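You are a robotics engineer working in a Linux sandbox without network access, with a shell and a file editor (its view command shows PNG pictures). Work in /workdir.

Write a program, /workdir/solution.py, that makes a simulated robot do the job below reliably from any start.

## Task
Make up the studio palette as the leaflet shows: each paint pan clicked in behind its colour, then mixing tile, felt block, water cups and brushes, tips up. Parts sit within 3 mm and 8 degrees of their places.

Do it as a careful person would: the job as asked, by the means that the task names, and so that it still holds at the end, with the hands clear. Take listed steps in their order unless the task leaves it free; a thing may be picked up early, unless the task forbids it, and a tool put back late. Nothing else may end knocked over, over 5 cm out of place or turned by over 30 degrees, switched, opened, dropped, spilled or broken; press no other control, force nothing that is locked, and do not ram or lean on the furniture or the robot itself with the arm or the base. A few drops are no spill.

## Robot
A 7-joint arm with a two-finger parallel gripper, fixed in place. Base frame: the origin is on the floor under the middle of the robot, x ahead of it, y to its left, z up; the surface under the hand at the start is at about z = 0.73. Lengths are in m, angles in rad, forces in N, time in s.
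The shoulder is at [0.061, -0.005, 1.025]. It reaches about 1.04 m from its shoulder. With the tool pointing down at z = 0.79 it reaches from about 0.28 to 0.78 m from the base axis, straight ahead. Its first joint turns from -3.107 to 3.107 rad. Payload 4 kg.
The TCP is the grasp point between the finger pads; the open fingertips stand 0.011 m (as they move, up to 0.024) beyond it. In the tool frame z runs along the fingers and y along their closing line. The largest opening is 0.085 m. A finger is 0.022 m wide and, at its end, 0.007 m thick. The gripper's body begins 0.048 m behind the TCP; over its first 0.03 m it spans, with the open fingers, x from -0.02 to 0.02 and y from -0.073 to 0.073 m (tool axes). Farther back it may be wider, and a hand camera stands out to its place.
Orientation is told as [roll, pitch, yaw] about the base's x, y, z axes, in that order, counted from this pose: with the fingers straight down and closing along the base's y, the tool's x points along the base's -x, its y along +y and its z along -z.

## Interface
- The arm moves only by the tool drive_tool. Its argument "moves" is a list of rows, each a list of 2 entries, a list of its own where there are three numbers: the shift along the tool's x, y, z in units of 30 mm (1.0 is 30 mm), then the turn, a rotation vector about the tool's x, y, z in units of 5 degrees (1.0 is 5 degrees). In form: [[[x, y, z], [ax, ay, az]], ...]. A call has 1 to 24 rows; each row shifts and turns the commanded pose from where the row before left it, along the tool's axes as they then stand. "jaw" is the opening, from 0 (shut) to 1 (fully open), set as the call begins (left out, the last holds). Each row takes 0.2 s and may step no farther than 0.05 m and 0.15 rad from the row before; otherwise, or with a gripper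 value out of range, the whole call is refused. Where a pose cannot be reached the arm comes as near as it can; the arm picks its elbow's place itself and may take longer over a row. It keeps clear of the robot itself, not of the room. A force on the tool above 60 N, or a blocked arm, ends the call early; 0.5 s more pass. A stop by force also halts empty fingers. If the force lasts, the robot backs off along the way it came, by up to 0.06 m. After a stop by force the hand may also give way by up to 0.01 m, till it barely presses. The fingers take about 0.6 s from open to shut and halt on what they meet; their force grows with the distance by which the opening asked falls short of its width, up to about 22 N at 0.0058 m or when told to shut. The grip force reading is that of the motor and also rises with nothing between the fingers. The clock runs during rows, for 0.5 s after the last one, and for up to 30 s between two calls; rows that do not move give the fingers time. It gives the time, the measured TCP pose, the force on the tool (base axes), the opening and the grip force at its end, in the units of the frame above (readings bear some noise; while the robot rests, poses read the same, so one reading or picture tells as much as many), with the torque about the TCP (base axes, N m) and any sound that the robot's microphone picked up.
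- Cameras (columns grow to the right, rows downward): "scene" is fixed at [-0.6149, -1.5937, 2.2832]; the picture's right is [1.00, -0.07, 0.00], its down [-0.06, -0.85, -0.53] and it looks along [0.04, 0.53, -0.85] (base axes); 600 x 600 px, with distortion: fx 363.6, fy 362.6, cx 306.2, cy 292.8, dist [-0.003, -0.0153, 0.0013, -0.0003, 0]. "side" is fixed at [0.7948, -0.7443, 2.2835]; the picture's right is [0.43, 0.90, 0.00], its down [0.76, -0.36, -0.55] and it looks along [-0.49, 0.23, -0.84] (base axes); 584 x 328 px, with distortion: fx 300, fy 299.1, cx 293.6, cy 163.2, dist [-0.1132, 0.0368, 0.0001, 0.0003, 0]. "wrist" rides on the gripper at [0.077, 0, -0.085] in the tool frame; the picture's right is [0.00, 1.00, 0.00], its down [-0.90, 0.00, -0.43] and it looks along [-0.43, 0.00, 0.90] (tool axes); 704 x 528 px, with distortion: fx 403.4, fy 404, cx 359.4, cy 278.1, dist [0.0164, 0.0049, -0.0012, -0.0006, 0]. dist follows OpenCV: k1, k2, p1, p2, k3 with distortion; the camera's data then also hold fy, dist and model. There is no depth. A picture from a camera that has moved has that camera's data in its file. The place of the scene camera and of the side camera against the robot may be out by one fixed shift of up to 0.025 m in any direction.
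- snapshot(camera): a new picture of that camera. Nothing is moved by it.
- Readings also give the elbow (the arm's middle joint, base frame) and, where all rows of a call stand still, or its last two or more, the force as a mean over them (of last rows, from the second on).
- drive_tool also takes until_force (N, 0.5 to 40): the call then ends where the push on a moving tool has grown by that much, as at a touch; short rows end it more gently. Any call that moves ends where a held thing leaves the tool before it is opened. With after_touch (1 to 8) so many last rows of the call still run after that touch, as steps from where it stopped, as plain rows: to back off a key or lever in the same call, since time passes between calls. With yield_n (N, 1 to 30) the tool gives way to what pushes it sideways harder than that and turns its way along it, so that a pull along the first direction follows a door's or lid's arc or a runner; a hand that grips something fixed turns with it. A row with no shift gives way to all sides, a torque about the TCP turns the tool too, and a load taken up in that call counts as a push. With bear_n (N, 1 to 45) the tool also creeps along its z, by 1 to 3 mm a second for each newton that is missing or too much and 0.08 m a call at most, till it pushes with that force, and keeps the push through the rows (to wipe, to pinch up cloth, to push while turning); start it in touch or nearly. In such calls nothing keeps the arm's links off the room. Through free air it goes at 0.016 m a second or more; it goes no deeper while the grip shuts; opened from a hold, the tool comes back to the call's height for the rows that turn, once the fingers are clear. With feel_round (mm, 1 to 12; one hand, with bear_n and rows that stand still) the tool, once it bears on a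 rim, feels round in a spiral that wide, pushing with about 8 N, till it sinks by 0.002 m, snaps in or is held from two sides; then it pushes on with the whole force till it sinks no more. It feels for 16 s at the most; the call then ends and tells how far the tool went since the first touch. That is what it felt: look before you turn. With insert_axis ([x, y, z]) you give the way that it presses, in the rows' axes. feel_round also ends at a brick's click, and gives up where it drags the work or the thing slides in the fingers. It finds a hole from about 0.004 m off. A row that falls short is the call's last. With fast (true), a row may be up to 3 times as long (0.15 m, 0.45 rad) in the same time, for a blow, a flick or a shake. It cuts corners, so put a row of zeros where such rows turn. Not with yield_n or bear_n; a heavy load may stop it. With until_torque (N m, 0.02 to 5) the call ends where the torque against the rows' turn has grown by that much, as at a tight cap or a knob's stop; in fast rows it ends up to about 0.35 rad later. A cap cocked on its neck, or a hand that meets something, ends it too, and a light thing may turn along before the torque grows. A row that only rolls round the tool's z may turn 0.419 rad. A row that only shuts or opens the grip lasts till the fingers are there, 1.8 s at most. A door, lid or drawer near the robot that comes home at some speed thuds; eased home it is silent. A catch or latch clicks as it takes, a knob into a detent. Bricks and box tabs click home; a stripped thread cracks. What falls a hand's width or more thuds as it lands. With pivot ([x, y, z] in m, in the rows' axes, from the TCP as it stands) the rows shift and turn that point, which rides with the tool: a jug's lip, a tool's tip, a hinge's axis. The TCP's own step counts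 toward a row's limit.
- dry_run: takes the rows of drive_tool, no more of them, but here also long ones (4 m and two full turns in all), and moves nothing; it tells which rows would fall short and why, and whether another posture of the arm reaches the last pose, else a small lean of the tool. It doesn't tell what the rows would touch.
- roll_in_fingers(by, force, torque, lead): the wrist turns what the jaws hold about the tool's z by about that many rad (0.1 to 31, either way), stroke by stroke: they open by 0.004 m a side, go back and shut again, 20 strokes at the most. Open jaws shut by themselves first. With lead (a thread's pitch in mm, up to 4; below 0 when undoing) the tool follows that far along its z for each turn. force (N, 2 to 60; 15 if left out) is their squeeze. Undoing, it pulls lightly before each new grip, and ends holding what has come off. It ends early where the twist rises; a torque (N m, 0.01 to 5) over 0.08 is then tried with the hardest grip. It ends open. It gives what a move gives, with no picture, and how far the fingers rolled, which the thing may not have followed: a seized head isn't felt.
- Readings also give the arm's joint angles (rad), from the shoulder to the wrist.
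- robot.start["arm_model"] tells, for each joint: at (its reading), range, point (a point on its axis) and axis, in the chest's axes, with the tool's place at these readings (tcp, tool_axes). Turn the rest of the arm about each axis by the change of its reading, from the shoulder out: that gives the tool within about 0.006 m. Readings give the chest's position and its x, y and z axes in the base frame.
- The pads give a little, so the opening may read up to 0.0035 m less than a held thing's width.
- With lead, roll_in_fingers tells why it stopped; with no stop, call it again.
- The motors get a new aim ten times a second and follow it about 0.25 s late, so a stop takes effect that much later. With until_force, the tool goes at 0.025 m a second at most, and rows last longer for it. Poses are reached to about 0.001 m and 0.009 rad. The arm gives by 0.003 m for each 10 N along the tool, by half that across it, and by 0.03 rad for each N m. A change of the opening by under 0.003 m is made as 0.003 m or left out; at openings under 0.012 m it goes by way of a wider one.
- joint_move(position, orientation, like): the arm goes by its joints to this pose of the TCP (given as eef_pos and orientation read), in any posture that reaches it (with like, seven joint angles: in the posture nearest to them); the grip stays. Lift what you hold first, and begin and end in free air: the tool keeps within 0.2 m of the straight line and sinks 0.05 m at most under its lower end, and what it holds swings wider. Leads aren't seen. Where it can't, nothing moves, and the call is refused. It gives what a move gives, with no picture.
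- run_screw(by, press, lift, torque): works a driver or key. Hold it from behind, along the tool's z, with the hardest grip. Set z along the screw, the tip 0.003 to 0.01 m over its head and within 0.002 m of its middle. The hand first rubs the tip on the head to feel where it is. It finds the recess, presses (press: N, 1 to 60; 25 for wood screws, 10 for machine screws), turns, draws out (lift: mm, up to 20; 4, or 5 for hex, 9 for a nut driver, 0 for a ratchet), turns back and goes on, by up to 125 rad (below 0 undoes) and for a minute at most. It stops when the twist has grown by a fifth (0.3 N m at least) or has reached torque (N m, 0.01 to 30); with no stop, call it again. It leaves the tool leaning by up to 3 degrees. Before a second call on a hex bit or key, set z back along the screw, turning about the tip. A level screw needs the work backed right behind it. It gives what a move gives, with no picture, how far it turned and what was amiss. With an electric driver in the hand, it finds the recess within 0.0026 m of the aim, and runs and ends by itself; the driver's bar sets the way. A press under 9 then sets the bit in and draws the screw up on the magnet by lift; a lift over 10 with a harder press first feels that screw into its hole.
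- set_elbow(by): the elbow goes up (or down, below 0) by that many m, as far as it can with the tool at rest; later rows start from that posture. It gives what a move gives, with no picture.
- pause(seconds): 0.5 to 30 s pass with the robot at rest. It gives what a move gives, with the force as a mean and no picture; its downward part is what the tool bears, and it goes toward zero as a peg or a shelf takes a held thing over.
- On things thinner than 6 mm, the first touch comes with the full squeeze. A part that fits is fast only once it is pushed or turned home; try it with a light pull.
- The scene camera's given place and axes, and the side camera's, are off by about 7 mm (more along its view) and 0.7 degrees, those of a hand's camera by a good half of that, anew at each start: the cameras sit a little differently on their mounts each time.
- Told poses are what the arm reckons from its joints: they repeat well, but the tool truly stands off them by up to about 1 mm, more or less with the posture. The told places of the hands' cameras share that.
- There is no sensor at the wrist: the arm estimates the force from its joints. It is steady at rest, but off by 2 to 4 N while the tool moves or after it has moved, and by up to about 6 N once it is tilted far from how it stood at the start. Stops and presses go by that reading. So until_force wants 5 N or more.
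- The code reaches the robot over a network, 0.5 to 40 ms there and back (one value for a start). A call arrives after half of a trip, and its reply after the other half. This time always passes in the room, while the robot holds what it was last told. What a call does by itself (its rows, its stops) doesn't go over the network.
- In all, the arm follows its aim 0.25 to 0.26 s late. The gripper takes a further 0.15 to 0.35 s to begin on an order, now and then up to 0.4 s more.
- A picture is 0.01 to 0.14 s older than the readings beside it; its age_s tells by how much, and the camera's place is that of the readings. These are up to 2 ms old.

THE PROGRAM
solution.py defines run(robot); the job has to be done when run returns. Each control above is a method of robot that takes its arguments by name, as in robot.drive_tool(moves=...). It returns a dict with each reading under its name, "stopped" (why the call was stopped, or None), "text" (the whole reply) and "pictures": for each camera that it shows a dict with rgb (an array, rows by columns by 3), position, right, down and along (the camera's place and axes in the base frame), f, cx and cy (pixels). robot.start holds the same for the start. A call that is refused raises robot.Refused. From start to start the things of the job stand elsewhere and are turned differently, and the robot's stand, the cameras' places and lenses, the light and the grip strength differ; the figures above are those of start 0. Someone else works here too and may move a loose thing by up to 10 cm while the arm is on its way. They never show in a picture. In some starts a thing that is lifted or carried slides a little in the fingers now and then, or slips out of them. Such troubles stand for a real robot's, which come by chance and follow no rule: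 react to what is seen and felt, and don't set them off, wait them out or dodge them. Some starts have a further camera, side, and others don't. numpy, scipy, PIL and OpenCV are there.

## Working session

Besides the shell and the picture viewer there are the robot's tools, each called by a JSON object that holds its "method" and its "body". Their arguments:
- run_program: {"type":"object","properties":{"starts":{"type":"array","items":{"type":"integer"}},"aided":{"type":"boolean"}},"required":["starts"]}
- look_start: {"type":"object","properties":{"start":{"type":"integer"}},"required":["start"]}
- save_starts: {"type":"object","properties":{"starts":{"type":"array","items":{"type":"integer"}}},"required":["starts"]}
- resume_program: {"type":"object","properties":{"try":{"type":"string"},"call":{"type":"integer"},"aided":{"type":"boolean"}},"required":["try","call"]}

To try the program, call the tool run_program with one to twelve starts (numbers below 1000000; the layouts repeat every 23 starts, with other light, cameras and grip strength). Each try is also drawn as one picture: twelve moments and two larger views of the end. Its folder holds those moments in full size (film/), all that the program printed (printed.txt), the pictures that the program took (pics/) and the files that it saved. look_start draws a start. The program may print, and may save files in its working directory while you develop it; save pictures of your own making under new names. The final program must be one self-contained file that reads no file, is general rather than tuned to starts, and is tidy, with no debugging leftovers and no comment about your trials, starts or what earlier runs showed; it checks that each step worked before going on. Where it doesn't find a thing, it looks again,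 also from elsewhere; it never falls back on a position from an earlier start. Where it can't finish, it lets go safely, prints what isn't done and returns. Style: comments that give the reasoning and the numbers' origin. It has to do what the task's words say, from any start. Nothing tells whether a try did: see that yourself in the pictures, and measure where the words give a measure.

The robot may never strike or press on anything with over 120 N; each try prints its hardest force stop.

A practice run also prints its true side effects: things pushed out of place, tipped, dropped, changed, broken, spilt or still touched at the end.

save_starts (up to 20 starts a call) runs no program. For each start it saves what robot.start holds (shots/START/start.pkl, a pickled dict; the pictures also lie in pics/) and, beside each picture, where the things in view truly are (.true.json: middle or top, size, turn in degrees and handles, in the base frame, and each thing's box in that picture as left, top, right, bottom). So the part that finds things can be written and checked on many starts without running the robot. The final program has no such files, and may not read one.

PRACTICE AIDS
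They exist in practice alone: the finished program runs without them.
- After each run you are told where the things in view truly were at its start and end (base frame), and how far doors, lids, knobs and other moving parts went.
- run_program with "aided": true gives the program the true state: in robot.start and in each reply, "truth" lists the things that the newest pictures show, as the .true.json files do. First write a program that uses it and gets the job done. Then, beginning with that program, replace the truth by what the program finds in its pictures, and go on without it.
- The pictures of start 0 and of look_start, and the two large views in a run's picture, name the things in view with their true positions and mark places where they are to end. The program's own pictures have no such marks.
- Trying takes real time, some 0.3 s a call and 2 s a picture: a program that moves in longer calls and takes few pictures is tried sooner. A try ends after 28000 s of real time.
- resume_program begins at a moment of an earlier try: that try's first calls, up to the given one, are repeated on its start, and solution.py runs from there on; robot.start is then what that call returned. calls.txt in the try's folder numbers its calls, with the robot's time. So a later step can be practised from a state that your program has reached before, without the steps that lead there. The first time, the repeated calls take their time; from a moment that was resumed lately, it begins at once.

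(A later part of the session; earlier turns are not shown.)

```bash
cd /workdir && cat digest.py part.sh; ls runs | tail -20; timeout 100 python digest.py 023_start30013 40
```

```text
import sys,re,glob,ast,numpy as np
def L(s): return ast.literal_eval(s)
def lists(l): return [L(x) for x in re.findall(r'\[[-\d., e]*\]',l)]
for d in sorted(glob.glob(f'runs/{sys.argv[1]}*' if 'start' in sys.argv[1] else f'runs/{sys.argv[1]}_start*'),key=lambda d:int(d.split('start')[1])):
    try: T=open(d+'/trace.txt').read().split('\n')
    except FileNotFoundError: continue
    part='setup'; notes=[]; ag={'track':[],'locate':[],'load':[],'home':[]}; feels=[]; snaps=0; pics=0; t_first=None; t=n=0; worst=[0,0,0]
    for l in T:
        if l.startswith('====='):
            part=l[6:].split(' real')[0].replace('paint ','')
        m=re.match(r'  #(\d+) t([\d.]+)',l)
        if m: n,t=int(m[1]),float(m[2])
        if 'PICTURE' in l: pics+=1
        if 'feel_round' in l: feels.append(part.replace('pan ',''))
        snaps+='snap' in l
        if l.startswith('track True'): ag['track'].append(lists(l)[0][0])
        if l.startswith('seated True'):
            if part!='inspect': ag['home'].append((float(re.search(r'ag ([\d.]+)',l)[1]),part))
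            worst=np.maximum(worst,np.abs(lists(l)[0]+[float(re.search(r'turn ([\d.]+)',l)[1])]))
        if l.startswith('locate'):
            _,mv,a=lists(l)[:3]; ag['locate'].append((max(a[1:] or a),part))
            if np.hypot(*mv[:2])>3.5 or len(a)>6: notes.append(f'{part} #{n} locate moved {mv} {a}')
        if l.startswith('see_load'):
            a,b=lists(l)[:2]; ag['load'].append((max(b),part))
            if np.linalg.norm(a[:3])>6 or max(map(abs,a[3:]))>60 or max(b)<0.8: notes.append(f'{part} #{n} load {a} {b[0]} {max(b)}')
        if part=='inspect' and re.search(r'iv 0\.[012]',l): continue
        if re.match('TROUBLE|mount False|HOOKFAIL|seated False|track False|fallen|set_out|DROP',l) or 'heard' in l and 'snap' not in l or ' dry ' in l: notes.append(f'{part} #{n} '+l.strip()[:200])
        elif m and re.search(r'stopped|reach',l) and not re.search('touch|it sank',l): notes.append(f'{part} '+l.strip()[:260])
    print(d[5:],f'end {t} pics {pics} snaps {snaps} feels {feels} min',{k:min(v) for k,v in ag.items() if v},'worst home',worst,T[-2])
    for x in notes[:int(sys.argv[2]) if len(sys.argv)>2 else 12]: print('    ',x)
# usage: part.sh run 'name' [cols]
awk -v p="===== $2 " 'index($0,"=====")==1{f=(index($0,p)==1)} f' runs/$1/trace.txt | sed -E 's/ j \[[^]]*\]//; s/until_force/uf/; s/drive //' | cut -c1-${3:-190}
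022_start12037
022_start13038
022_start14039
022_start15040
022_start16041
022_start17042
022_start18043
022_start19044
022_start20045
022_start21046
022_start22047
022_start23048
023_start30001
023_start30004
023_start30007
023_start30010
023_start30013
023_start30016
023_start30019
023_start30022
023_start30013 end 2190.3 pics 291 snaps 12 feels ['1', '3', '4', '8', '10', 'brush 1'] min {'track': 0.77, 'locate': (0.8, 'pan 10'), 'load': (0.82, 'pan 12'), 'home': (0.89, 'water cup 1')} worst home [0.9 2.2 3. ] end real 2923s
     pan 2 #59 DROP paint pan 2 8 14
     pan 2 #59 TROUBLE paint pan 2 is no longer between the fingers d=[-0.3, -0.0, 0.4, 0.2, 0.7, 0.8] ag 0.96 iv 1.00 [0.83, 0.93, 0.84, 0.92, 0.93, 0.95, 0.95, 0.55, 0.35, 0.94, 0.95, 0.96, 0.73, 0.96, 0.8, 0.96]
     pan 2 #75 fallen paint pan 2 False ([543.2, 159.3, 752.3], -1.0, 1.3) [0.95, 0.94, 0.86, 0.86, 0.86, 0.85] TRUE silver paint pan [0.543, 0.16, 0.758] -91.0 0 [0.75, 0.766]
     pan 3 #110 DROP paint pan 3 1 10
     pan 3 #110 TROUBLE paint pan 3 is no longer between the fingers d=[-1.0, -0.1, 1.5, -0.9, 1.0, -0.2] ag 0.94 iv 1.00 [0.96, 0.62, 0.51, 0.96, 0.89, 0.87, 0.88, 0.44, 0.67, 0.9, 0.96, 0.93, 0.68, 0.91, 0.87, 0.94
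     pan 3 #126 fallen paint pan 3 False ([677.9, 325.4, 751.7], 79.3, 179.3) [0.95, 0.92, 0.92, 0.92, 0.92, 0.92] TRUE purple paint pan [0.678, 0.326, 0.742] -11.0 180 [0.734, 0.75]
     pan 3 #126 set_out paint pan 3 ([677.9, 325.4, 751.7], 79.3, 179.3)
     pan 3 #139 TROUBLE paint pan 3 is not in its place yet d=[-0.2, 0.2, 0.1, 0.1, -0.0, 5.2] ag 1.00 iv 1.00 [0.41, 0.34, 0.41, 0.35, 0.25, 0.36, 0.44, 0.3, 0.31, 0.32, 0.27, 0.24, 0.4, 0.26, 0.33, 1.0]
     pan 3 #152 fallen paint pan 3 False ([371.9, -148.3, 746.7], 69.9, 177.0) [0.91, 0.91, 0.91, 0.91, 0.85, 0.79] TRUE purple paint pan [0.372, -0.148, 0.738] -20.0 180 [0.73, 0.746]
     pan 3 #152 set_out paint pan 3 ([371.9, -148.3, 746.7], 69.9, 177.0)
     pan 3 #152 #154 dry would fall short: row 2, 3, 4 (row 2: joint 4 at its end (1 is at the shoulder); short by 0.011 m and 0.209 rad; another posture of the arm reaches the last pos
     pan 3 #166 TROUBLE paint pan 3 is not in its place yet d=[0.7, -0.4, 0.4, -1.2, 2.7, -11.3] ag 0.99 iv 1.00 [0.48, 0.21, 0.29, 0.28, 0.32, 0.26, 0.31, 0.29, 0.26, 0.12, 0.14, 0.18, 0.16, 0.36, 0.23, 0.99]
     pan 3 #179 fallen paint pan 3 False ([370.9, -150.5, 741.5], -19.2, 91.8) [0.89, 0.89, 0.89, 0.88, 0.85, 0.85] TRUE purple paint pan [0.373, -0.143, 0.74] -108.0 90 [0.73, 0.75]
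     pan 3 #179 set_out paint pan 3 ([370.9, -150.5, 741.5], -19.2, 91.8)
     pan 3 #192 TROUBLE paint pan 3 is not in its place yet d=[0.2, 0.5, -0.0, 6.9, 1.8, 20.9] ag 0.89 iv 1.00 [0.27, 0.47, 0.4, 0.53, 0.47, 0.21, 0.31, 0.26, 0.35, 0.31, 0.38, 0.14, 0.22, 0.35, 0.21, 0.89]
     pan 4 #231 DROP paint pan 4 1 14
     pan 4 #231 TROUBLE paint pan 4 is no longer between the fingers d=[-0.7, -0.0, 1.4, 0.7, 0.3, 3.3] ag 0.88 iv 1.00 [0.91, 0.86, 0.55, 0.91, 0.92, 0.87, 0.89, 0.59, 0.41, 0.92, 0.96, 0.86, 0.81, 0.9, 0.8, 0.88]
     pan 5 #270 DROP paint pan 5 7 10
     pan 5 #270 TROUBLE paint pan 5 is no longer between the fingers d=[-0.5, -0.0, 0.9, 0.1, -0.5, 0.5] ag 0.95 iv 1.00 [0.6, 0.9, 0.8, 0.9, 0.91, 1.0, 1.0, 0.24, 0.18, 0.91, 0.98, 0.95, 0.75, 0.96, 0.85, 0.95]
     pan 5 #274 seated False paint pan 5 ag 0.60 iv 1.00 off [2.5, -3.3] turn 21.5 TRUE purple paint pan [0.546, 0.054, 0.752] -104.0 0 [0.744, 0.76]
     pan 5 #291 fallen paint pan 5 False ([559.2, 132.3, 751.9], -8.6, 1.9) [0.87, 0.87, 0.87, 0.87, 0.86, 0.86] TRUE pink paint pan [0.559, 0.133, 0.758] -99.0 0 [0.75, 0.766]
     pan 6 #318 locate moved [1.0, -0.4, -3.8, -0.4, 2.0, -30.9] [0.84, 0.79, 0.89, 0.84, 0.83, 0.87, 0.86, 0.87, 0.47, 0.39, 0.46, 0.86, 0.36, 0.72]
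     pan 6 #326 DROP paint pan 6 1 10
     pan 6 #326 TROUBLE paint pan 6 is no longer between the fingers d=[-1.7, 0.7, -0.7, -191.3, -11.6, -36.8] ag 0.72 iv 1.00 [0.92, 0.96, 0.84, 0.79, 0.89, 0.84, 0.83, 0.87, 0.86, 0.87, 0.47, 0.39, 0.46, 0.86, 0.36
     pan 6 #333 locate moved [0.9, 0.1, 1.9, 111.3, -24.3, 45.2] [0.62, 0.65, 0.6, 0.62, 0.65, 0.83, 0.83, 0.83, 0.66, 0.63, 0.65, 0.44, 0.49, 0.47]
     pan 6 #339 load [-0.0, 4.8, -2.6, 163.1, 1.4, -2.5] 0.37 1.0
     pan 8 #385 t746.6 drive 9 {} [508.0, 142.3, 806.8] [0.5, -0.1, -13.2] F [-1.7, 0.5, -0.6] w 0.0 30.2 j [-1.13, 1.73, 1.1, 1.76] stopped in row 8: the held thing left the tool
     pan 8 #385 TROUBLE paint pan 8 is no longer between the fingers d=[0.8, 0.1, -2.7, 0.4, 1.7, -1.9] ag 0.85 iv 1.00 [0.88, 0.69, 0.9, 0.73, 0.88, 0.91, 0.99, 0.84, 0.55, 0.92, 0.95, 0.86, 0.81, 0.91, 0.81, 0.85]
     pan 8 #389 seated False paint pan 8 ag 0.52 iv 1.00 off [2.5, -3.4] turn 22.7 TRUE black paint pan [0.5, 0.101, 0.752] -103.0 0 [0.744, 0.76]
     pan 8 #406 fallen paint pan 8 False ([515.9, 201.2, 750.2], -12.0, 8.4) [0.96, 0.95, 0.9, 0.9, 0.89, 0.88] TRUE brown paint pan [0.514, 0.203, 0.758] -102.0 0 [0.75, 0.766]
     pan 8 #411 locate moved [-0.9, 0.4, -1.7, 69.2, 125.2, -1.4] [0.78, 0.91, 0.63, 0.93, 0.44, 0.42, 0.43, 0.88, 0.7, 0.89]
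     pan 10 #465 DROP paint pan 10 4 10
     pan 10 #465 TROUBLE paint pan 10 is no longer between the fingers d=[-0.5, -0.0, 0.6, 0.2, 0.8, 0.5] ag 0.92 iv 1.00 [0.71, 0.92, 0.75, 0.91, 0.91, 0.92, 0.92, 0.56, 0.31, 0.91, 0.94, 0.92, 0.7, 0.92, 0.77, 0.92]
     pan 10 #472 locate moved [1.4, -1.5, 4.0, 1.8, -0.1, -3.5] [0.74, 0.59, 0.62, 0.73, 0.75, 0.8, 0.8, 0.79, 0.71, 0.54, 0.7, 0.39, 0.36, 0.4]
     pan 10 #478 load [-0.0, 2.4, -1.0, 114.3, 1.1, -2.3] 0.64 0.95
     pan 10 #482 seated False paint pan 10 ag 1.00 iv 0.41 off [1.0, 1.2] turn 1.9 TRUE green paint pan [0.515, 0.17, 0.754] -103.0 7 [0.745, 0.763]
     pan 10 #486 load [0.5, 4.8, -5.6, 87.6, 0.3, -0.5] 0.66 0.87
     mixing tile #555 DROP mixing tile 2 12
     mixing tile #555 TROUBLE mixing tile is no longer between the fingers d=[-0.1, -0.0, 0.1, 0.3, 0.7, -0.1] ag 0.92 iv 1.00 [0.82, 0.54, 0.32, 0.79, 0.47, 0.32, 0.82, 0.6, 0.44, 0.9, 0.98, 0.92, 0.41, 0.51, 0.93, 0.92]
     mixing tile #565 locate moved [0.5, 1.0, -1.7, 31.6, -98.7, -39.2] [0.65, 0.41, 0.53, 0.62, 0.64, 0.79, 0.95, 0.79, 0.95, 0.94, 0.77, 0.7, 0.88, 0.69]
```

```bash
cd /workdir && timeout 100 python digest.py 023_start30004 40
```

```text
023_start30004 end 2853.4 pics 333 snaps 12 feels ['2', '3', 'brush 2'] min {'track': 0.92, 'locate': (0.81, 'pan 10'), 'load': (0.89, 'pan 10'), 'home': (0.89, 'water cup 2')} worst home [1.  1.1 1.5] end real 4823s
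     pan 1 #35 DROP paint pan 1 2 14
     pan 1 #35 TROUBLE paint pan 1 is no longer between the fingers d=[-0.2, 0.0, 0.3, 0.6, 0.1, 0.7] ag 0.99 iv 1.00 [0.54, 0.43, 0.53, 0.57, 0.25, 0.23, 0.21, 1.0, 1.0, 1.0, 1.0, 0.97, 0.91, 0.99, 0.85, 0.99]
     pan 1 #48 fallen paint pan 1 False ([537.1, 314.8, 744.1], -2.3, 90.5) [0.98, 0.98, 0.98, 0.98, 0.98, 0.98] TRUE blue paint pan [0.537, 0.323, 0.744] -84.0 90 [0.734, 0.754]
     pan 1 #48 set_out paint pan 1 ([537.1, 314.8, 744.1], -2.3, 90.5)
     pan 1 #52 locate moved [0.1, 0.1, 0.9, 77.7, -6.2, -7.8] [0.74, 0.88, 0.89, 0.87, 0.88, 0.72, 0.71, 0.73, 0.72, 0.72]
     pan 1 #61 TROUBLE paint pan 1 is not in its place yet d=[-0.3, 1.5, 0.7, -36.1, -184.4, 27.9] ag 0.72 iv 1.00 [0.24, 0.34, 0.31, 0.29, 0.39, 0.27, 0.74, 0.88, 0.89, 0.87, 0.88, 0.72, 0.71, 0.73, 0.72, 0.72]
     pan 3 #122 DROP paint pan 3 2 10
     pan 3 #122 TROUBLE paint pan 3 is no longer between the fingers d=[-0.0, -0.0, 0.1, -0.8, 0.1, -0.1] ag 0.98 iv 1.00 [0.97, 0.78, 0.97, 0.77, 0.97, 0.97, 0.98, 0.95, 0.59, 0.97, 0.98, 0.96, 0.8, 0.98, 0.76, 0.98
     pan 7 #230 DROP paint pan 7 4 12
     pan 7 #230 TROUBLE paint pan 7 is no longer between the fingers d=[-0.0, 0.0, 0.1, 0.4, -1.5, 0.0] ag 0.97 iv 1.00 [0.89, 0.52, 0.77, 0.76, 0.77, 0.28, 0.89, 0.82, 0.9, 0.97, 0.97, 0.97, 0.73, 0.97, 0.65, 0.97]
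     pan 8 #259 TROUBLE paint pan 8 is not where it was seen d=[-0.3, -1.8, -0.7, -10.0, 16.1, 61.3] ag 0.19 iv 1.00 [0.96, 0.98, 0.1, 0.11, 0.09, 0.1, 0.12, 0.09, 0.09, 0.06, 0.18, 0.18, 0.12, 0.18, 0.17, 0.19]
     pan 8 #275 DROP paint pan 8 5 10
     pan 8 #275 TROUBLE paint pan 8 is no longer between the fingers d=[0.3, 0.0, -0.8, 0.6, 1.8, 0.1] ag 0.98 iv 1.00 [0.98, 0.29, 0.36, 0.3, 0.25, 0.27, 0.19, 0.26, 0.32, 0.31, 0.24, 0.98, 0.9, 0.95, 0.85, 0.98]
     pan 8 #280 set_out paint pan 8 ([512.1, 229.2, 734.3], -2.6, 0.1)
     pan 8 #280 TROUBLE the hand has no way to paint pan 8 where it lies d=[0.1, 0.9, -0.0, 0.2, 0.0, 50.6] ag 0.42 iv 1.00 [0.24, 0.98, 0.9, 0.95, 0.85, 0.98, 0.96, 0.83, 0.72, 0.6, 0.66, 0.6, 0.96, 0.98, 0.82, 0.42
     pan 10 #316 DROP paint pan 10 4 10
     pan 10 #316 TROUBLE paint pan 10 is no longer between the fingers d=[0.2, 0.0, -0.2, -0.3, -0.9, -1.2] ag 0.95 iv 1.00 [0.9, 0.96, 0.73, 0.96, 0.98, 0.93, 0.93, 0.66, 0.53, 0.97, 0.97, 0.95, 0.8, 0.97, 0.73, 0.95
     pan 10 #332 fallen paint pan 10 False ([507.6, 226.6, 750.6], -1.9, 0.6) [0.98, 0.98, 0.98, 0.98, 0.98, 0.98] TRUE brown paint pan [0.507, 0.226, 0.758] -92.0 0 [0.75, 0.766]
     pan 10 #337 TROUBLE paint pan 10 is not the pan that stands there d=[-0.2, 0.0, 0.4, 0.1, -1.2, 0.2] ag 1.00 iv 1.00 [0.33, 0.37, 0.34, 0.36, 0.37, 0.35, 0.3, 0.32, 0.32, 0.42, 0.39, 0.98, 1.0, 0.76, 0.51, 1.0]
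     pan 10 #358 fallen paint pan 10 False ([507.7, 226.2, 750.0], -1.8, 0.5) [0.97, 0.97, 0.95, 0.95, 0.95, 0.95] TRUE brown paint pan [0.507, 0.226, 0.758] -92.0 0 [0.75, 0.766]
     pan 10 #363 TROUBLE paint pan 10 is not the pan that stands there d=[-0.1, 0.0, 0.3, 0.5, -0.5, 0.5] ag 0.94 iv 1.00 [0.32, 0.62, 0.51, 0.38, 0.37, 0.37, 0.36, 0.44, 0.45, 0.38, 0.34, 0.94, 0.93, 0.74, 0.5, 0.94]
     pan 10 #384 fallen paint pan 10 False ([507.6, 226.3, 750.6], -1.8, 0.5) [0.98, 0.98, 0.98, 0.98, 0.98, 0.96] TRUE brown paint pan [0.507, 0.226, 0.758] -92.0 0 [0.75, 0.766]
     pan 10 #389 TROUBLE paint pan 10 is not the pan that stands there d=[0.1, 0.0, -0.1, 0.2, -0.7, -0.0] ag 0.94 iv 1.00 [0.36, 0.36, 0.34, 0.58, 0.45, 0.38, 0.34, 0.51, 0.4, 0.44, 0.33, 0.97, 0.94, 0.71, 0.51, 0.94
     pan 10 #410 fallen paint pan 10 False ([507.7, 226.3, 750.3], -1.7, 0.8) [0.98, 0.97, 0.97, 0.97, 0.96, 0.96] TRUE brown paint pan [0.507, 0.226, 0.758] -92.0 0 [0.75, 0.766]
     pan 10 #415 TROUBLE paint pan 10 is not the pan that stands there d=[-0.2, 0.0, 0.5, 0.3, -1.2, 0.4] ag 0.98 iv 1.00 [0.34, 0.37, 0.38, 0.62, 0.53, 0.38, 0.35, 0.4, 0.33, 0.49, 0.39, 0.9, 0.94, 0.75, 0.53, 0.98]
     pan 10 #436 fallen paint pan 10 False ([507.7, 226.4, 750.0], -1.8, 0.3) [0.97, 0.96, 0.96, 0.96, 0.96, 0.95] TRUE brown paint pan [0.507, 0.226, 0.758] -92.0 0 [0.75, 0.766]
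     pan 10 #441 TROUBLE paint pan 10 is not the pan that stands there d=[0.1, 0.0, -0.4, 0.4, 0.5, 0.1] ag 0.93 iv 1.00 [0.33, 0.38, 0.39, 0.59, 0.45, 0.38, 0.36, 0.33, 0.35, 0.5, 0.36, 0.93, 0.93, 0.7, 0.5, 0.93]
     pan 10 #462 fallen paint pan 10 False ([507.8, 226.4, 750.5], -1.7, 0.5) [0.96, 0.96, 0.96, 0.96, 0.95, 0.95] TRUE brown paint pan [0.507, 0.226, 0.758] -92.0 0 [0.75, 0.766]
     pan 10 #467 TROUBLE paint pan 10 is not the pan that stands there d=[-0.1, 0.0, 0.3, 0.3, -0.2, 0.4] ag 0.94 iv 1.00 [0.33, 0.6, 0.52, 0.32, 0.44, 0.37, 0.36, 0.45, 0.41, 0.41, 0.43, 0.94, 0.95, 0.63, 0.5, 0.94]
     pan 10 #488 fallen paint pan 10 False ([507.6, 226.3, 750.2], -1.8, 0.4) [0.97, 0.97, 0.97, 0.97, 0.96, 0.96] TRUE brown paint pan [0.507, 0.226, 0.758] -92.0 0 [0.75, 0.766]
     pan 10 #493 TROUBLE paint pan 10 is not the pan that stands there d=[0.0, 0.0, -0.1, 0.5, 0.6, -0.1] ag 0.94 iv 1.00 [0.34, 0.37, 0.35, 0.32, 0.49, 0.38, 0.36, 0.46, 0.35, 0.4, 0.24, 0.93, 0.94, 0.71, 0.5, 0.94]
     pan 12 #540 DROP paint pan 12 2 6
     pan 12 #540 TROUBLE paint pan 12 is no longer between the fingers d=[-0.0, -0.2, 0.4, -0.0, -0.4, -0.4] ag 0.95 iv 1.00 [0.77, 0.95, 0.8, 0.95, 0.96, 0.93, 0.94, 0.65, 0.32, 0.96, 1.0, 0.95, 0.7, 0.96, 0.8, 0.95]
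     pan 12 #544 seated False paint pan 12 ag 0.68 iv 1.00 off [5.7, 2.5] turn 8.1 TRUE brown paint pan [0.507, 0.227, 0.758] -92.0 0 [0.75, 0.766]
     pan 12 #561 fallen paint pan 12 False ([507.5, 226.4, 750.8], -1.7, 0.2) [0.96, 0.96, 0.96, 0.92, 0.92, 0.92] TRUE brown paint pan [0.507, 0.227, 0.758] -92.0 0 [0.75, 0.766]
     pan 12 #566 TROUBLE paint pan 12 is not the pan that stands there d=[-0.0, -0.2, 0.4, 0.9, -0.2, 0.3] ag 0.99 iv 1.00 [0.43, 0.31, 0.35, 0.36, 0.42, 0.36, 0.32, 0.28, 0.4, 0.49, 0.31, 0.99, 0.99, 0.83, 0.55, 0.99
     pan 12 #583 fallen paint pan 12 False ([507.7, 226.5, 750.4], -1.6, 0.4) [0.96, 0.96, 0.95, 0.95, 0.95, 0.95] TRUE brown paint pan [0.507, 0.227, 0.758] -92.0 0 [0.75, 0.766]
     pan 12 #588 TROUBLE paint pan 12 is not the pan that stands there d=[-0.0, -0.3, 0.5, 0.5, -0.1, -0.3] ag 0.99 iv 1.00 [0.47, 0.4, 0.34, 0.59, 0.47, 0.34, 0.39, 0.39, 0.37, 0.42, 0.41, 0.99, 0.99, 0.83, 0.56, 0.9
     pan 12 #605 fallen paint pan 12 False ([507.6, 226.6, 750.5], -1.7, 0.2) [0.96, 0.94, 0.94, 0.94, 0.93, 0.93] TRUE brown paint pan [0.507, 0.227, 0.758] -92.0 0 [0.75, 0.766]
     pan 12 #610 TROUBLE paint pan 12 is not the pan that stands there d=[-0.0, -0.3, 0.5, -0.0, -0.1, -0.0] ag 0.99 iv 1.00 [0.32, 0.4, 0.4, 0.38, 0.33, 0.39, 0.41, 0.41, 0.38, 0.41, 0.34, 0.99, 0.99, 0.82, 0.53, 0.9
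```

```bash
cd /workdir && timeout 100 python digest.py 023_start30004 200 | tail -n +42 | cut -c1-170
```

```text
     pan 12 #627 fallen paint pan 12 False ([507.7, 226.5, 750.8], -1.5, 0.7) [0.95, 0.95, 0.95, 0.95, 0.95, 0.95] TRUE brown paint pan [0.507, 0.227, 0.758] -92.0 0 [0.7
     pan 12 #632 TROUBLE paint pan 12 is not the pan that stands there d=[-0.0, -0.3, 0.6, 0.9, 0.0, 0.1] ag 0.98 iv 1.00 [0.43, 0.36, 0.33, 0.58, 0.49, 0.32, 0.35, 0.35,
     pan 12 #649 fallen paint pan 12 False ([507.6, 226.3, 749.8], -1.8, 0.4) [0.96, 0.96, 0.96, 0.96, 0.96, 0.95] TRUE brown paint pan [0.507, 0.227, 0.758] -92.0 0 [0.7
     pan 12 #654 TROUBLE paint pan 12 is not the pan that stands there d=[-0.0, -0.3, 0.6, 0.6, -0.2, 0.3] ag 0.99 iv 1.00 [0.5, 0.41, 0.35, 0.64, 0.47, 0.41, 0.38, 0.44,
     pan 12 #671 fallen paint pan 12 False ([507.7, 226.4, 750.3], -1.7, 0.4) [0.96, 0.95, 0.95, 0.95, 0.95, 0.95] TRUE brown paint pan [0.507, 0.227, 0.758] -92.0 0 [0.7
     pan 12 #676 TROUBLE paint pan 12 is not the pan that stands there d=[-0.0, -0.2, 0.4, 0.6, -0.1, 0.1] ag 1.00 iv 1.00 [0.5, 0.33, 0.34, 0.61, 0.51, 0.32, 0.37, 0.38,
     pan 12 #693 fallen paint pan 12 False ([507.5, 226.5, 750.3], -1.6, 0.5) [0.96, 0.95, 0.95, 0.95, 0.95, 0.95] TRUE brown paint pan [0.507, 0.227, 0.758] -92.0 0 [0.7
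     pan 12 #698 TROUBLE paint pan 12 is not the pan that stands there d=[-0.0, -0.3, 0.6, 1.1, 0.1, 0.1] ag 0.98 iv 1.00 [0.37, 0.34, 0.39, 0.59, 0.45, 0.34, 0.44, 0.36,
     pan 8 #712 fallen paint pan 8 False ([507.6, 226.3, 749.9], -1.9, 0.2) [0.96, 0.96, 0.96, 0.96, 0.96, 0.96] TRUE brown paint pan [0.507, 0.227, 0.758] -92.0 0 [0.75,
     mixing tile #747 DROP mixing tile 11 15
     mixing tile #747 TROUBLE mixing tile is no longer between the fingers d=[-0.0, 0.0, 0.0, 0.3, 0.2, 0.0] ag 0.94 iv 1.00 [0.94, 0.72, 0.49, 0.94, 0.97, 0.89, 0.85, 0.
     mixing tile #763 fallen mixing tile False ([559.3, 87.9, 760.1], 87.8, 0.3) [0.84, 0.84, 0.84, 0.83, 0.83, 0.83] TRUE mixing tile [0.559, 0.088, 0.768] -92.0 0 [0.76
     brush 1 #847 DROP brush 1 2 6
     brush 1 #847 TROUBLE brush 1 is no longer between the fingers d=[-0.5, 0.0, 0.6, 0.1, -0.2, 0.5] ag 1.00 iv 1.00 [0.9, 0.87, 0.51, 0.51, 0.87, 0.87, 0.98, 0.96, 0.96
     brush 1 #851 seated False brush 1 ag 0.00 iv 0.00 off [0.0, 0.0] turn 0.0 TRUE water cup [0.538, -0.043, 0.763] -110.0 0 [0.744, 0.782]
     brush 1 #875 fallen brush 1 False ([736.9, -44.3, 737.4], -94.3, 90.7) [0.9, 0.9, 0.9, 0.9, 0.88, 0.86] TRUE mop brush [0.742, 0.023, 0.736] 176.0 90 [0.728, 0.744]
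     brush 1 #875 set_out brush 1 ([736.9, -44.3, 737.4], -94.3, 90.7)
     brush 1 #888 TROUBLE brush 1 is not in its place yet d=[-0.1, 0.2, -0.2, 4.6, -0.4, 1.6] ag 0.93 iv 1.00 [0.11, 0.16, 0.09, 0.19, 0.15, 0.17, 0.15, 0.15, 0.18, 0.17,
     brush 1 #901 fallen brush 1 False ([440.8, -159.7, 735.5], 159.9, 88.8) [0.88, 0.88, 0.88, 0.88, 0.88, 0.88] TRUE mop brush [0.376, -0.137, 0.736] -110.0 90 [0.728, 
     brush 1 #901 #903 dry would fall short: row 2, 3, 4, 5 (row 2: joint 4 at its end (1 is at the shoulder); short by 0.073 m and 0.384 rad; another posture of the arm 
     brush 1 #901 #904 dry would fall short: row 2, 3, 4, 5 (row 2: joint 4 at its end (1 is at the shoulder); short by 0.073 m and 0.384 rad; another posture of the arm 
     brush 1 #901 #905 dry would fall short: row 2, 3, 4, 5 (row 2: joint 4 at its end (1 is at the shoulder); short by 0.073 m and 0.384 rad; another posture of the arm 
     brush 1 #901 #906 dry would fall short: row 2, 3, 4, 5 (row 2: joint 4 at its end (1 is at the shoulder); short by 0.073 m and 0.384 rad; another posture of the arm 
     brush 1 #901 #907 dry would fall short: row 2, 3, 4, 5 (row 2: joint 4 at its end (1 is at the shoulder); short by 0.073 m and 0.384 rad; another posture of the arm 
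     brush 1 #901 #908 dry would fall short: row 2, 3, 4, 5 (row 2: joint 4 at its end (1 is at the shoulder); short by 0.073 m and 0.384 rad; another posture of the arm 
     brush 1 #901 #909 dry would fall short: row 2, 3, 4, 5 (row 2: joint 4 at its end (1 is at the shoulder); short by 0.073 m and 0.384 rad; another posture of the arm 
     brush 1 #901 #910 dry would fall short: row 2, 3, 4, 5 (row 2: joint 4 at its end (1 is at the shoulder); short by 0.073 m and 0.384 rad; another posture of the arm 
     brush 1 #901 set_out brush 1 ([440.8, -159.7, 735.5], 159.9, 88.8)
     brush 1 #922 TROUBLE brush 1 is not in its place yet d=[0.2, -0.7, 0.5, 2.4, 6.5, 1.8] ag 0.93 iv 1.00 [0.02, 0.88, 0.34, 0.05, 0.88, 0.35, 0.17, 0.88, 0.32, 0.17, 0
     brush 1 #935 fallen brush 1 False ([399.9, -75.5, 736.7], 69.7, 90.5) [0.87, 0.83, 0.83, 0.83, 0.83, 0.83] TRUE mop brush [0.376, -0.139, 0.736] -20.0 90 [0.729, 0.7
     pan 10 #996 fallen paint pan 10 False ([591.0, 242.0, 745.9], -15.0, 179.9) [0.95, 0.94, 0.94, 0.94, 0.91, 0.91] TRUE green paint pan [0.59, 0.242, 0.738] 75.0 180 [
     pan 10 #996 set_out paint pan 10 ([591.0, 242.0, 745.9], -15.0, 179.9)
     pan 10 #1002 TROUBLE paint pan 10 was not reached: the fingers met something on their way down d=[-0.1, 0.4, 0.2, 0.5, -1.6, -6.7] ag 0.93 iv 1.00 [0.51, 0.94, 0.52,
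     pan 10 #1015 fallen paint pan 10 False ([550.3, 246.8, 746.6], -3.7, 178.1) [0.97, 0.96, 0.95, 0.95, 0.95, 0.89] TRUE teal paint pan [0.55, 0.247, 0.738] 86.0 180 [0
     pan 10 #1015 set_out paint pan 10 ([550.3, 246.8, 746.6], -3.7, 178.1)
     pan 10 #1021 TROUBLE paint pan 10 was not reached: the fingers met something on their way down d=[-0.1, 0.4, -0.0, 0.3, 1.6, -0.3] ag 0.83 iv 1.00 [0.33, 0.46, 0.39,
     pan 10 #1034 fallen paint pan 10 False ([550.4, 246.7, 745.6], -3.6, 179.6) [0.93, 0.89, 0.85, 0.85, 0.82, 0.82]
     pan 10 #1034 set_out paint pan 10 ([550.4, 246.7, 745.6], -3.6, 179.6)
     pan 10 #1047 TROUBLE paint pan 10 is not in its place yet d=[0.1, 0.2, 0.4, -1.0, 1.6, 4.0] ag 0.81 iv 1.00 [0.36, 0.78, 0.6, 0.37, 0.39, 0.37, 0.28, 0.4, 0.4, 0.39,
     pan 10 #1060 fallen paint pan 10 False ([373.1, -145.7, 740.9], -18.9, 90.7) [0.91, 0.91, 0.91, 0.91, 0.89, 0.89] TRUE teal paint pan [0.375, -0.138, 0.74] -110.0 90
     pan 10 #1060 set_out paint pan 10 ([373.1, -145.7, 740.9], -18.9, 90.7)
     pan 10 #1073 TROUBLE paint pan 10 is not in its place yet d=[0.2, 0.4, 0.1, 6.9, -4.6, -4.8] ag 0.93 iv 1.00 [0.44, 0.2, 0.35, 0.43, 0.39, 0.47, 0.38, 0.37, 0.46, 0.
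     pan 10 #1096 fallen paint pan 10 True ([373.2, -143.2, 735.7], -20.2, 29.1) [0.99, 0.99, 0.98, 0.98, 0.98, 0.98] TRUE teal paint pan [0.373, -0.144, 0.738] -111.0 0 
     pan 10 #1137 fallen paint pan 10 True ([373.2, -143.2, 735.7], -20.2, 29.1) [0.99, 0.99, 0.98, 0.97, 0.97, 0.97] TRUE teal paint pan [0.373, -0.144, 0.738] -111.0 0 
     pan 10 #1143 fallen paint pan 10 True ([373.2, -143.2, 735.7], -20.2, 29.1) [0.96, 0.87, 0.85, 0.53, 0.53, 0.53] TRUE teal paint pan [0.373, -0.144, 0.738] -111.0 0 
     pan 10 #1157 fallen paint pan 10 False ([593.5, 241.4, 744.9], -16.5, 169.8) [0.98, 0.98, 0.96, 0.96, 0.96, 0.95]
     pan 10 #1157 set_out paint pan 10 ([593.5, 241.4, 744.9], -16.5, 169.8)
     pan 10 #1161 locate moved [-0.2, -0.8, -2.1, -114.3, 17.1, -4.4] [0.61, 0.95, 0.61, 0.84, 0.94, 0.79, 0.82, 0.61, 0.51, 0.57]
     pan 10 #1170 TROUBLE paint pan 10 is not in its place yet d=[-0.1, 1.7, -0.5, -32.8, -127.3, -81.0] ag 0.57 iv 1.00 [0.36, 0.24, 0.45, 0.35, 0.37, 0.31, 0.61, 0.95, 
     pan 10 #1183 fallen paint pan 10 False ([379.6, 130.8, 740.4], 19.8, 91.8) [0.97, 0.97, 0.96, 0.96, 0.95, 0.95] TRUE green paint pan [0.376, 0.139, 0.74] -70.0 90 [0
     pan 10 #1183 set_out paint pan 10 ([379.6, 130.8, 740.4], 19.8, 91.8)
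     pan 10 #1187 locate moved [-0.1, -0.4, 0.9, -4.9, 6.0, 1.5] [0.73, 0.8, 0.81, 0.78, 0.79, 0.8, 0.73, 0.67, 0.64, 0.66]
     pan 10 #1196 TROUBLE paint pan 10 is not in its place yet d=[-0.6, 1.4, 1.0, -11.7, -157.0, 34.8] ag 0.66 iv 1.00 [0.2, 0.18, 0.51, 0.43, 0.4, 0.38, 0.73, 0.8, 0.81,
```

```bash
cd /workdir && timeout 100 python digest.py 023_start30013 200 | tail -n +42 | cut -c1-210
```

```text
     felt block #590 DROP felt block 0 10
     felt block #590 TROUBLE felt block is no longer between the fingers d=[-0.1, -0.0, 0.2, 0.2, 0.3, -0.8] ag 0.94 iv 1.00 [0.69, 0.85, 0.54, 0.68, 0.92, 0.92, 0.66, 0.85, 0.59, 0.65, 0.95, 0.94, 0.6, 0.57, 0
     water cup 2 #634 TROUBLE water cup 2 is not where it was seen d=[1.8, 1.3, -0.6, 29.2, 4.7, -30.8] ag 0.24 iv 1.00 [0.92, 0.89, 0.41, 0.37, 0.42, 0.34, 0.41, 0.27, 0.27, 0.54, 0.23, 0.21, 0.38, 0.19, 0.25,
     water cup 2 #650 DROP water cup 2 3 9
     water cup 2 #650 TROUBLE water cup 2 is no longer between the fingers d=[-0.1, -0.0, 0.2, -0.3, -0.4, -3.8] ag 0.84 iv 1.00 [0.29, 0.41, 0.36, 0.33, 0.33, 0.27, 0.25, 0.96, 0.1, 0.92, 0.15, 0.85, 0.47, 0.5
     water cup 2 #660 TROUBLE water cup 2 is not where it was seen d=[3.2, 0.0, -3.7, -71.6, -16.4, -35.8] ag 0.25 iv 1.00 [0.64, 0.69, 0.49, 0.45, 0.46, 0.49, 0.49, 0.46, 0.48, 0.47, 0.24, 0.21, 0.37, 0.17, 0.
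     water cup 2 #678 fallen water cup 2 True ([512.4, -101.5, 738.3], -2.7, 0.1) [0.9, 0.83, 0.83, 0.82, 0.81, 0.81] TRUE water cup [0.513, -0.112, 0.756] -108.0 34 [0.726, 0.785]
     water cup 2 #701 TROUBLE water cup 2 is not where it was seen d=[4.6, 0.7, -2.5, -65.3, -136.3, -204.0] ag 0.40 iv 1.00 [0.55, 0.51, 0.47, 0.45, 0.47, 0.45, 0.47, 0.47, 0.48, 0.39, 0.29, 0.18, 0.19, 0.23, 
     water cup 2 #719 fallen water cup 2 True ([513.4, -103.9, 734.4], -2.3, 0.1) [0.93, 0.9, 0.9, 0.87, 0.86, 0.86] TRUE water cup [0.513, -0.112, 0.756] -108.0 34 [0.726, 0.785]
     water cup 2 #742 TROUBLE water cup 2 is not where it was seen d=[-0.1, -0.8, 0.8, -88.5, -12.0, -20.5] ag 0.23 iv 1.00 [0.43, 0.53, 0.47, 0.43, 0.47, 0.48, 0.46, 0.5, 0.48, 0.49, 0.26, 0.15, 0.36, 0.25, 0.
     water cup 2 #760 fallen water cup 2 True ([512.7, -101.6, 738.3], -3.2, 0.0) [0.86, 0.85, 0.84, 0.82, 0.82, 0.82] TRUE water cup [0.513, -0.112, 0.756] -108.0 34 [0.726, 0.785]
     water cup 2 #783 TROUBLE water cup 2 is not where it was seen d=[0.4, 0.4, 0.4, -50.0, -38.1, 30.5] ag 0.20 iv 1.00 [0.42, 0.5, 0.45, 0.45, 0.45, 0.47, 0.47, 0.49, 0.47, 0.38, 0.28, 0.23, 0.35, 0.16, 0.13,
     water cup 2 #801 fallen water cup 2 True ([512.4, -101.7, 738.3], -3.0, 0.0) [0.86, 0.86, 0.85, 0.84, 0.83, 0.82] TRUE water cup [0.513, -0.112, 0.756] -108.0 34 [0.726, 0.785]
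     water cup 2 #824 TROUBLE water cup 2 is not where it was seen d=[3.6, 1.6, -2.9, -4.0, -38.0, -29.9] ag 0.33 iv 1.00 [0.57, 0.52, 0.48, 0.46, 0.49, 0.46, 0.46, 0.5, 0.47, 0.41, 0.3, 0.18, 0.33, 0.24, 0.13,
     water cup 2 #842 fallen water cup 2 True ([513.0, -103.9, 734.4], -1.5, 0.0) [0.93, 0.92, 0.85, 0.83, 0.83, 0.83] TRUE water cup [0.513, -0.112, 0.756] -108.0 34 [0.726, 0.785]
     water cup 2 #865 TROUBLE water cup 2 is not where it was seen d=[4.1, 0.7, -2.5, -20.3, -46.6, -80.8] ag 0.34 iv 1.00 [0.54, 0.49, 0.5, 0.43, 0.46, 0.46, 0.44, 0.5, 0.48, 0.42, 0.27, 0.19, 0.18, 0.28, 0.14
     brush 1 #890 DROP brush 1 3 6
     brush 1 #890 TROUBLE brush 1 is no longer between the fingers d=[0.6, 0.0, -0.6, 0.6, -0.5, 2.5] ag 0.99 iv 1.00 [0.17, 0.2, 0.18, 0.19, 0.16, 0.14, 0.18, 0.31, 0.33, 0.32, 0.14, 0.13, 0.14, 0.99, 0.99, 0.
     brush 1 #894 seated False brush 1 ag 0.08 iv 1.00 off [1.6, 0.5] turn 1.0 TRUE water cup [0.521, -0.042, 0.763] -104.0 0 [0.744, 0.782]
     brush 1 #918 fallen brush 1 False ([710.0, -66.1, 735.2], 146.7, 80.3) [0.89, 0.89, 0.89, 0.89, 0.89, 0.89] TRUE mop brush [0.654, -0.029, 0.745] 62.0 80 [0.726, 0.765]
     brush 1 #918 set_out brush 1 ([710.0, -66.1, 735.2], 146.7, 80.3)
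     brush 1 #931 TROUBLE brush 1 is not in its place yet d=[-0.3, 0.1, -0.3, 1.8, 2.9, -0.3] ag 0.93 iv 1.00 [0.28, 0.39, 0.09, 0.11, 0.11, 0.84, 0.32, 0.0, 0.7, 0.19, 0.13, 0.27, 0.0, 0.22, 0.48, 0.93]
     brush 1 #944 fallen brush 1 False ([440.3, -158.9, 739.7], -20.1, 90.8) [0.9, 0.9, 0.9, 0.9, 0.9, 0.9] TRUE mop brush [0.376, -0.136, 0.736] 70.0 90 [0.728, 0.744]
     brush 1 #944 #946 dry would fall short: row 2, 3, 4, 5 (row 2: joint 4 at its end (1 is at the shoulder); short by 0.075 m and 0.401 rad; another posture of the arm reaches the last
     brush 1 #944 #947 dry would fall short: row 2, 3, 4, 5, 6, 7, 8 (row 2: joint 4 at its end (1 is at the shoulder); short by 0.075 m and 0.401 rad; another posture of the arm reaches
     brush 1 #944 #948 dry would fall short: row 2, 3, 4, 5 (row 2: joint 4 at its end (1 is at the shoulder); short by 0.075 m and 0.401 rad; another posture of the arm reaches the last
     brush 1 #944 #949 dry would fall short: row 2, 3, 4, 5, 6, 7, 8 (row 2: joint 4 at its end (1 is at the shoulder); short by 0.075 m and 0.401 rad; another posture of the arm reaches
     brush 1 #944 #950 dry would fall short: row 2, 3, 4, 5 (row 2: joint 4 at its end (1 is at the shoulder); short by 0.075 m and 0.401 rad; another posture of the arm reaches the last
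     brush 1 #944 #951 dry would fall short: row 2, 3, 4, 5, 6, 7, 8 (row 2: joint 4 at its end (1 is at the shoulder); short by 0.075 m and 0.401 rad; another posture of the arm reaches
     brush 1 #944 #952 dry would fall short: row 2, 3, 4, 5 (row 2: joint 4 at its end (1 is at the shoulder); short by 0.075 m and 0.401 rad; another posture of the arm reaches the last
     brush 1 #944 #953 dry would fall short: row 2, 3, 4, 5, 6, 7, 8 (row 2: joint 4 at its end (1 is at the shoulder); short by 0.075 m and 0.401 rad; another posture of the arm reaches
     brush 1 #944 #954 dry would fall short: row 2, 3, 4, 5 (row 2: joint 4 at its end (1 is at the shoulder); short by 0.072 m and 0.401 rad; another posture of the arm reaches the last
     brush 1 #944 #955 dry would fall short: row 2, 3, 4, 5 (row 2: the arm can't take that pose from this posture; short by 0.084 m and 0.454 rad; another posture of the arm reaches the
     brush 1 #944 #956 dry would fall short: row 2, 3, 4, 5 (row 2: joint 4 at its end (1 is at the shoulder); short by 0.072 m and 0.401 rad; another posture of the arm reaches the last
     brush 1 #944 #957 dry would fall short: row 2, 3, 4, 5 (row 2: the arm can't take that pose from this posture; short by 0.084 m and 0.454 rad; another posture of the arm reaches the
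     brush 1 #944 #958 dry would fall short: row 2, 3, 4, 5 (row 2: joint 4 at its end (1 is at the shoulder); short by 0.072 m and 0.401 rad; another posture of the arm reaches the last
     brush 1 #944 #959 dry would fall short: row 2, 3, 4, 5 (row 2: the arm can't take that pose from this posture; short by 0.084 m and 0.454 rad; another posture of the arm reaches the
     brush 1 #944 #960 dry would fall short: row 2, 3, 4, 5 (row 2: joint 4 at its end (1 is at the shoulder); short by 0.072 m and 0.401 rad; another posture of the arm reaches the last
     brush 1 #944 #961 dry would fall short: row 2, 3, 4, 5 (row 2: the arm can't take that pose from this posture; short by 0.084 m and 0.454 rad; another posture of the arm reaches the
     brush 1 #944 set_out brush 1 ([440.3, -158.9, 739.7], -20.1, 90.8)
     brush 1 #973 TROUBLE brush 1 is not in its place yet d=[1.1, -1.1, 0.3, 3.8, 10.2, -2.4] ag 0.86 iv 1.00 [0.04, 0.9, 0.31, 0.03, 0.9, 0.34, 0.19, 0.9, 0.31, 0.12, 0.9, 0.31, 0.14, 0.89, 0.32, 0.86]
     brush 1 #986 fallen brush 1 False ([399.0, -74.3, 736.7], -110.4, 89.1) [0.81, 0.81, 0.8, 0.8, 0.8, 0.8] TRUE mop brush [0.375, -0.139, 0.736] 160.0 90 [0.728, 0.745]
     brush 1 #1001 seated False brush 1 ag 0.42 iv 0.71 off [21.5, 3.2] turn 12.2 TRUE mop brush [0.572, -0.076, 0.839] -79.0 2 [0.772, 0.907]
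     brush 2 #1025 #1025 t1896.1 drive 3 {'jaw': 0.28} [642.8, -135.7, 915.3] [0.5, -32.2, -41.9] F [0.3, 0.0, -2.0] w 23.2 0.2 j [-1.07, 1.7, 1.07, 1.48]  heard: thud
     brush 2 #1026 DROP brush 2 2 10
     brush 2 #1026 TROUBLE brush 2 is no longer between the fingers d=[1.0, 0.1, -1.1, 0.7, -0.4, -3.5] ag 0.98 iv 1.00 [0.75, 0.74, 0.43, 0.42, 0.42, 0.95, 0.79, 0.46, 0.47, 0.36, 0.27, 0.97, 0.98, 0.98, 0.97,
     brush 2 #1039 fallen brush 2 False ([660.3, -154.1, 747.4], -72.0, 95.5) [0.87, 0.87, 0.87, 0.87, 0.87, 0.87] TRUE mop brush [0.639, -0.089, 0.739] 172.0 96 [0.726, 0.753]
     brush 2 #1039 set_out brush 2 ([660.3, -154.1, 747.4], -72.0, 95.5)
     brush 2 #1052 TROUBLE brush 2 is not in its place yet d=[-0.5, 0.5, -0.1, -3.6, -1.1, 0.3] ag 0.89 iv 1.00 [0.24, 0.24, 0.17, 0.35, 0.2, 0.27, 0.28, 0.87, 0.31, 0.0, 0.13, 0.25, 0.15, 0.18, 0.31, 0.89]
     brush 2 #1065 fallen brush 2 False ([440.7, -161.6, 736.9], 159.8, 89.4) [0.95, 0.95, 0.88, 0.88, 0.88, 0.88] TRUE mop brush [0.376, -0.138, 0.736] -110.0 90 [0.728, 0.743]
     brush 2 #1065 #1067 dry would fall short: row 2, 3, 4, 5 (row 2: joint 4 at its end (1 is at the shoulder); short by 0.074 m and 0.384 rad; another posture of the arm reaches the last
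     brush 2 #1065 #1068 dry would fall short: row 2, 3, 4, 5 (row 2: joint 4 at its end (1 is at the shoulder); short by 0.074 m and 0.384 rad; another posture of the arm reaches the last
     brush 2 #1065 #1069 dry would fall short: row 2, 3, 4, 5 (row 2: joint 4 at its end (1 is at the shoulder); short by 0.074 m and 0.384 rad; another posture of the arm reaches the last
     brush 2 #1065 #1070 dry would fall short: row 2, 3, 4, 5 (row 2: joint 4 at its end (1 is at the shoulder); short by 0.074 m and 0.384 rad; another posture of the arm reaches the last
     brush 2 #1065 #1071 dry would fall short: row 2, 3, 4, 5 (row 2: joint 4 at its end (1 is at the shoulder); short by 0.074 m and 0.384 rad; another posture of the arm reaches the last
     brush 2 #1065 #1072 dry would fall short: row 2, 3, 4, 5 (row 2: joint 4 at its end (1 is at the shoulder); short by 0.074 m and 0.384 rad; another posture of the arm reaches the last
     brush 2 #1065 #1073 dry would fall short: row 2, 3, 4, 5 (row 2: joint 4 at its end (1 is at the shoulder); short by 0.074 m and 0.384 rad; another posture of the arm reaches the last
     brush 2 #1065 #1074 dry would fall short: row 2, 3, 4, 5 (row 2: joint 4 at its end (1 is at the shoulder); short by 0.074 m and 0.384 rad; another posture of the arm reaches the last
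     brush 2 #1065 set_out brush 2 ([440.7, -161.6, 736.9], 159.8, 89.4)
     brush 2 #1086 TROUBLE brush 2 is not in its place yet d=[0.5, -0.9, 0.5, 3.3, 9.1, 0.6] ag 0.89 iv 1.00 [0.07, 0.88, 0.32, 0.95, 0.16, 0.13, 0.0, 0.88, 0.33, 0.35, 0.12, 0.09, 0.37, 0.88, 0.34, 0.89]
     brush 2 #1099 fallen brush 2 False ([399.2, -74.5, 735.3], -110.4, 88.3) [0.97, 0.8, 0.8, 0.8, 0.8, 0.8] TRUE mop brush [0.375, -0.139, 0.736] -20.0 90 [0.728, 0.743]
     inspect #1120 seated False paint pan 6 ag 0.87 iv 1.00 off [1.9, -4.6] turn 18.1 TRUE brown paint pan [0.507, 0.136, 0.752] -103.0 0 [0.744, 0.76]
     inspect #1120 seated False paint pan 8 ag 0.87 iv 1.00 off [1.3, -3.2] turn 14.9 TRUE brown paint pan [0.507, 0.136, 0.752] -103.0 0 [0.744, 0.76]
     inspect #1120 seated False paint pan 9 ag 0.92 iv 1.00 off [1.2, 2.8] turn 5.3 TRUE orange paint pan [0.57, 0.157, 0.752] -103.0 0 [0.744, 0.76]
     water cup 2 #1127 TROUBLE water cup 2 is not where it was seen d=[1.7, 2.1, -2.8, 10.6, 29.9, -38.7] ag 0.34 iv 1.00 [0.8, 0.9, 0.46, 0.5, 0.47, 0.47, 0.51, 0.54, 0.5, 0.45, 0.38, 0.26, 0.39, 0.21, 0.18, 0
     water cup 2 #1138 TROUBLE water cup 2 is not where it was seen d=[5.4, 0.2, -5.8, -41.0, -13.5, -80.3] ag 0.34 iv 1.00 [0.18, 0.16, 0.47, 0.47, 0.47, 0.49, 0.47, 0.5, 0.48, 0.5, 0.32, 0.2, 0.25, 0.22, 0.24
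     water cup 2 #1149 TROUBLE water cup 2 is not where it was seen d=[2.6, 1.9, -3.1, 58.0, -24.6, -89.2] ag 0.27 iv 1.00 [0.14, 0.13, 0.18, 0.16, 0.18, 0.18, 0.18, 0.19, 0.17, 0.19, 0.18, 0.25, 0.17, 0.25, 0.
     water cup 2 #1160 TROUBLE water cup 2 is not where it was seen d=[4.6, 1.0, -4.9, -18.4, -34.5, -72.5] ag 0.36 iv 1.00 [0.12, 0.13, 0.46, 0.45, 0.46, 0.47, 0.47, 0.59, 0.47, 0.48, 0.34, 0.19, 0.2, 0.25, 0.
     water cup 2 #1171 TROUBLE water cup 2 is not where it was seen d=[4.5, 0.1, -5.6, -42.8, -7.7, 54.0] ag 0.33 iv 1.00 [0.61, 0.61, 0.48, 0.46, 0.49, 0.46, 0.5, 0.55, 0.48, 0.49, 0.32, 0.14, 0.31, 0.28, 0.16
     water cup 2 #1182 TROUBLE water cup 2 is not where it was seen d=[6.8, 0.1, -4.9, -54.9, -91.7, 84.3] ag 0.30 iv 1.00 [0.17, 0.17, 0.52, 0.45, 0.52, 0.41, 0.51, 0.53, 0.47, 0.48, 0.29, 0.16, 0.26, 0.27, 0.
     water cup 2 #1193 TROUBLE water cup 2 is not where it was seen d=[3.3, 1.6, -0.9, -0.1, -50.0, -92.4] ag 0.26 iv 1.00 [0.66, 0.65, 0.51, 0.42, 0.5, 0.47, 0.49, 0.54, 0.48, 0.48, 0.31, 0.22, 0.26, 0.25, 0.1
     water cup 2 #1204 TROUBLE water cup 2 is not where it was seen d=[1.0, 1.1, -1.5, -21.0, -25.1, -52.6] ag 0.28 iv 1.00 [0.65, 0.64, 0.51, 0.46, 0.49, 0.43, 0.51, 0.48, 0.46, 0.49, 0.28, 0.17, 0.27, 0.27, 0
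```

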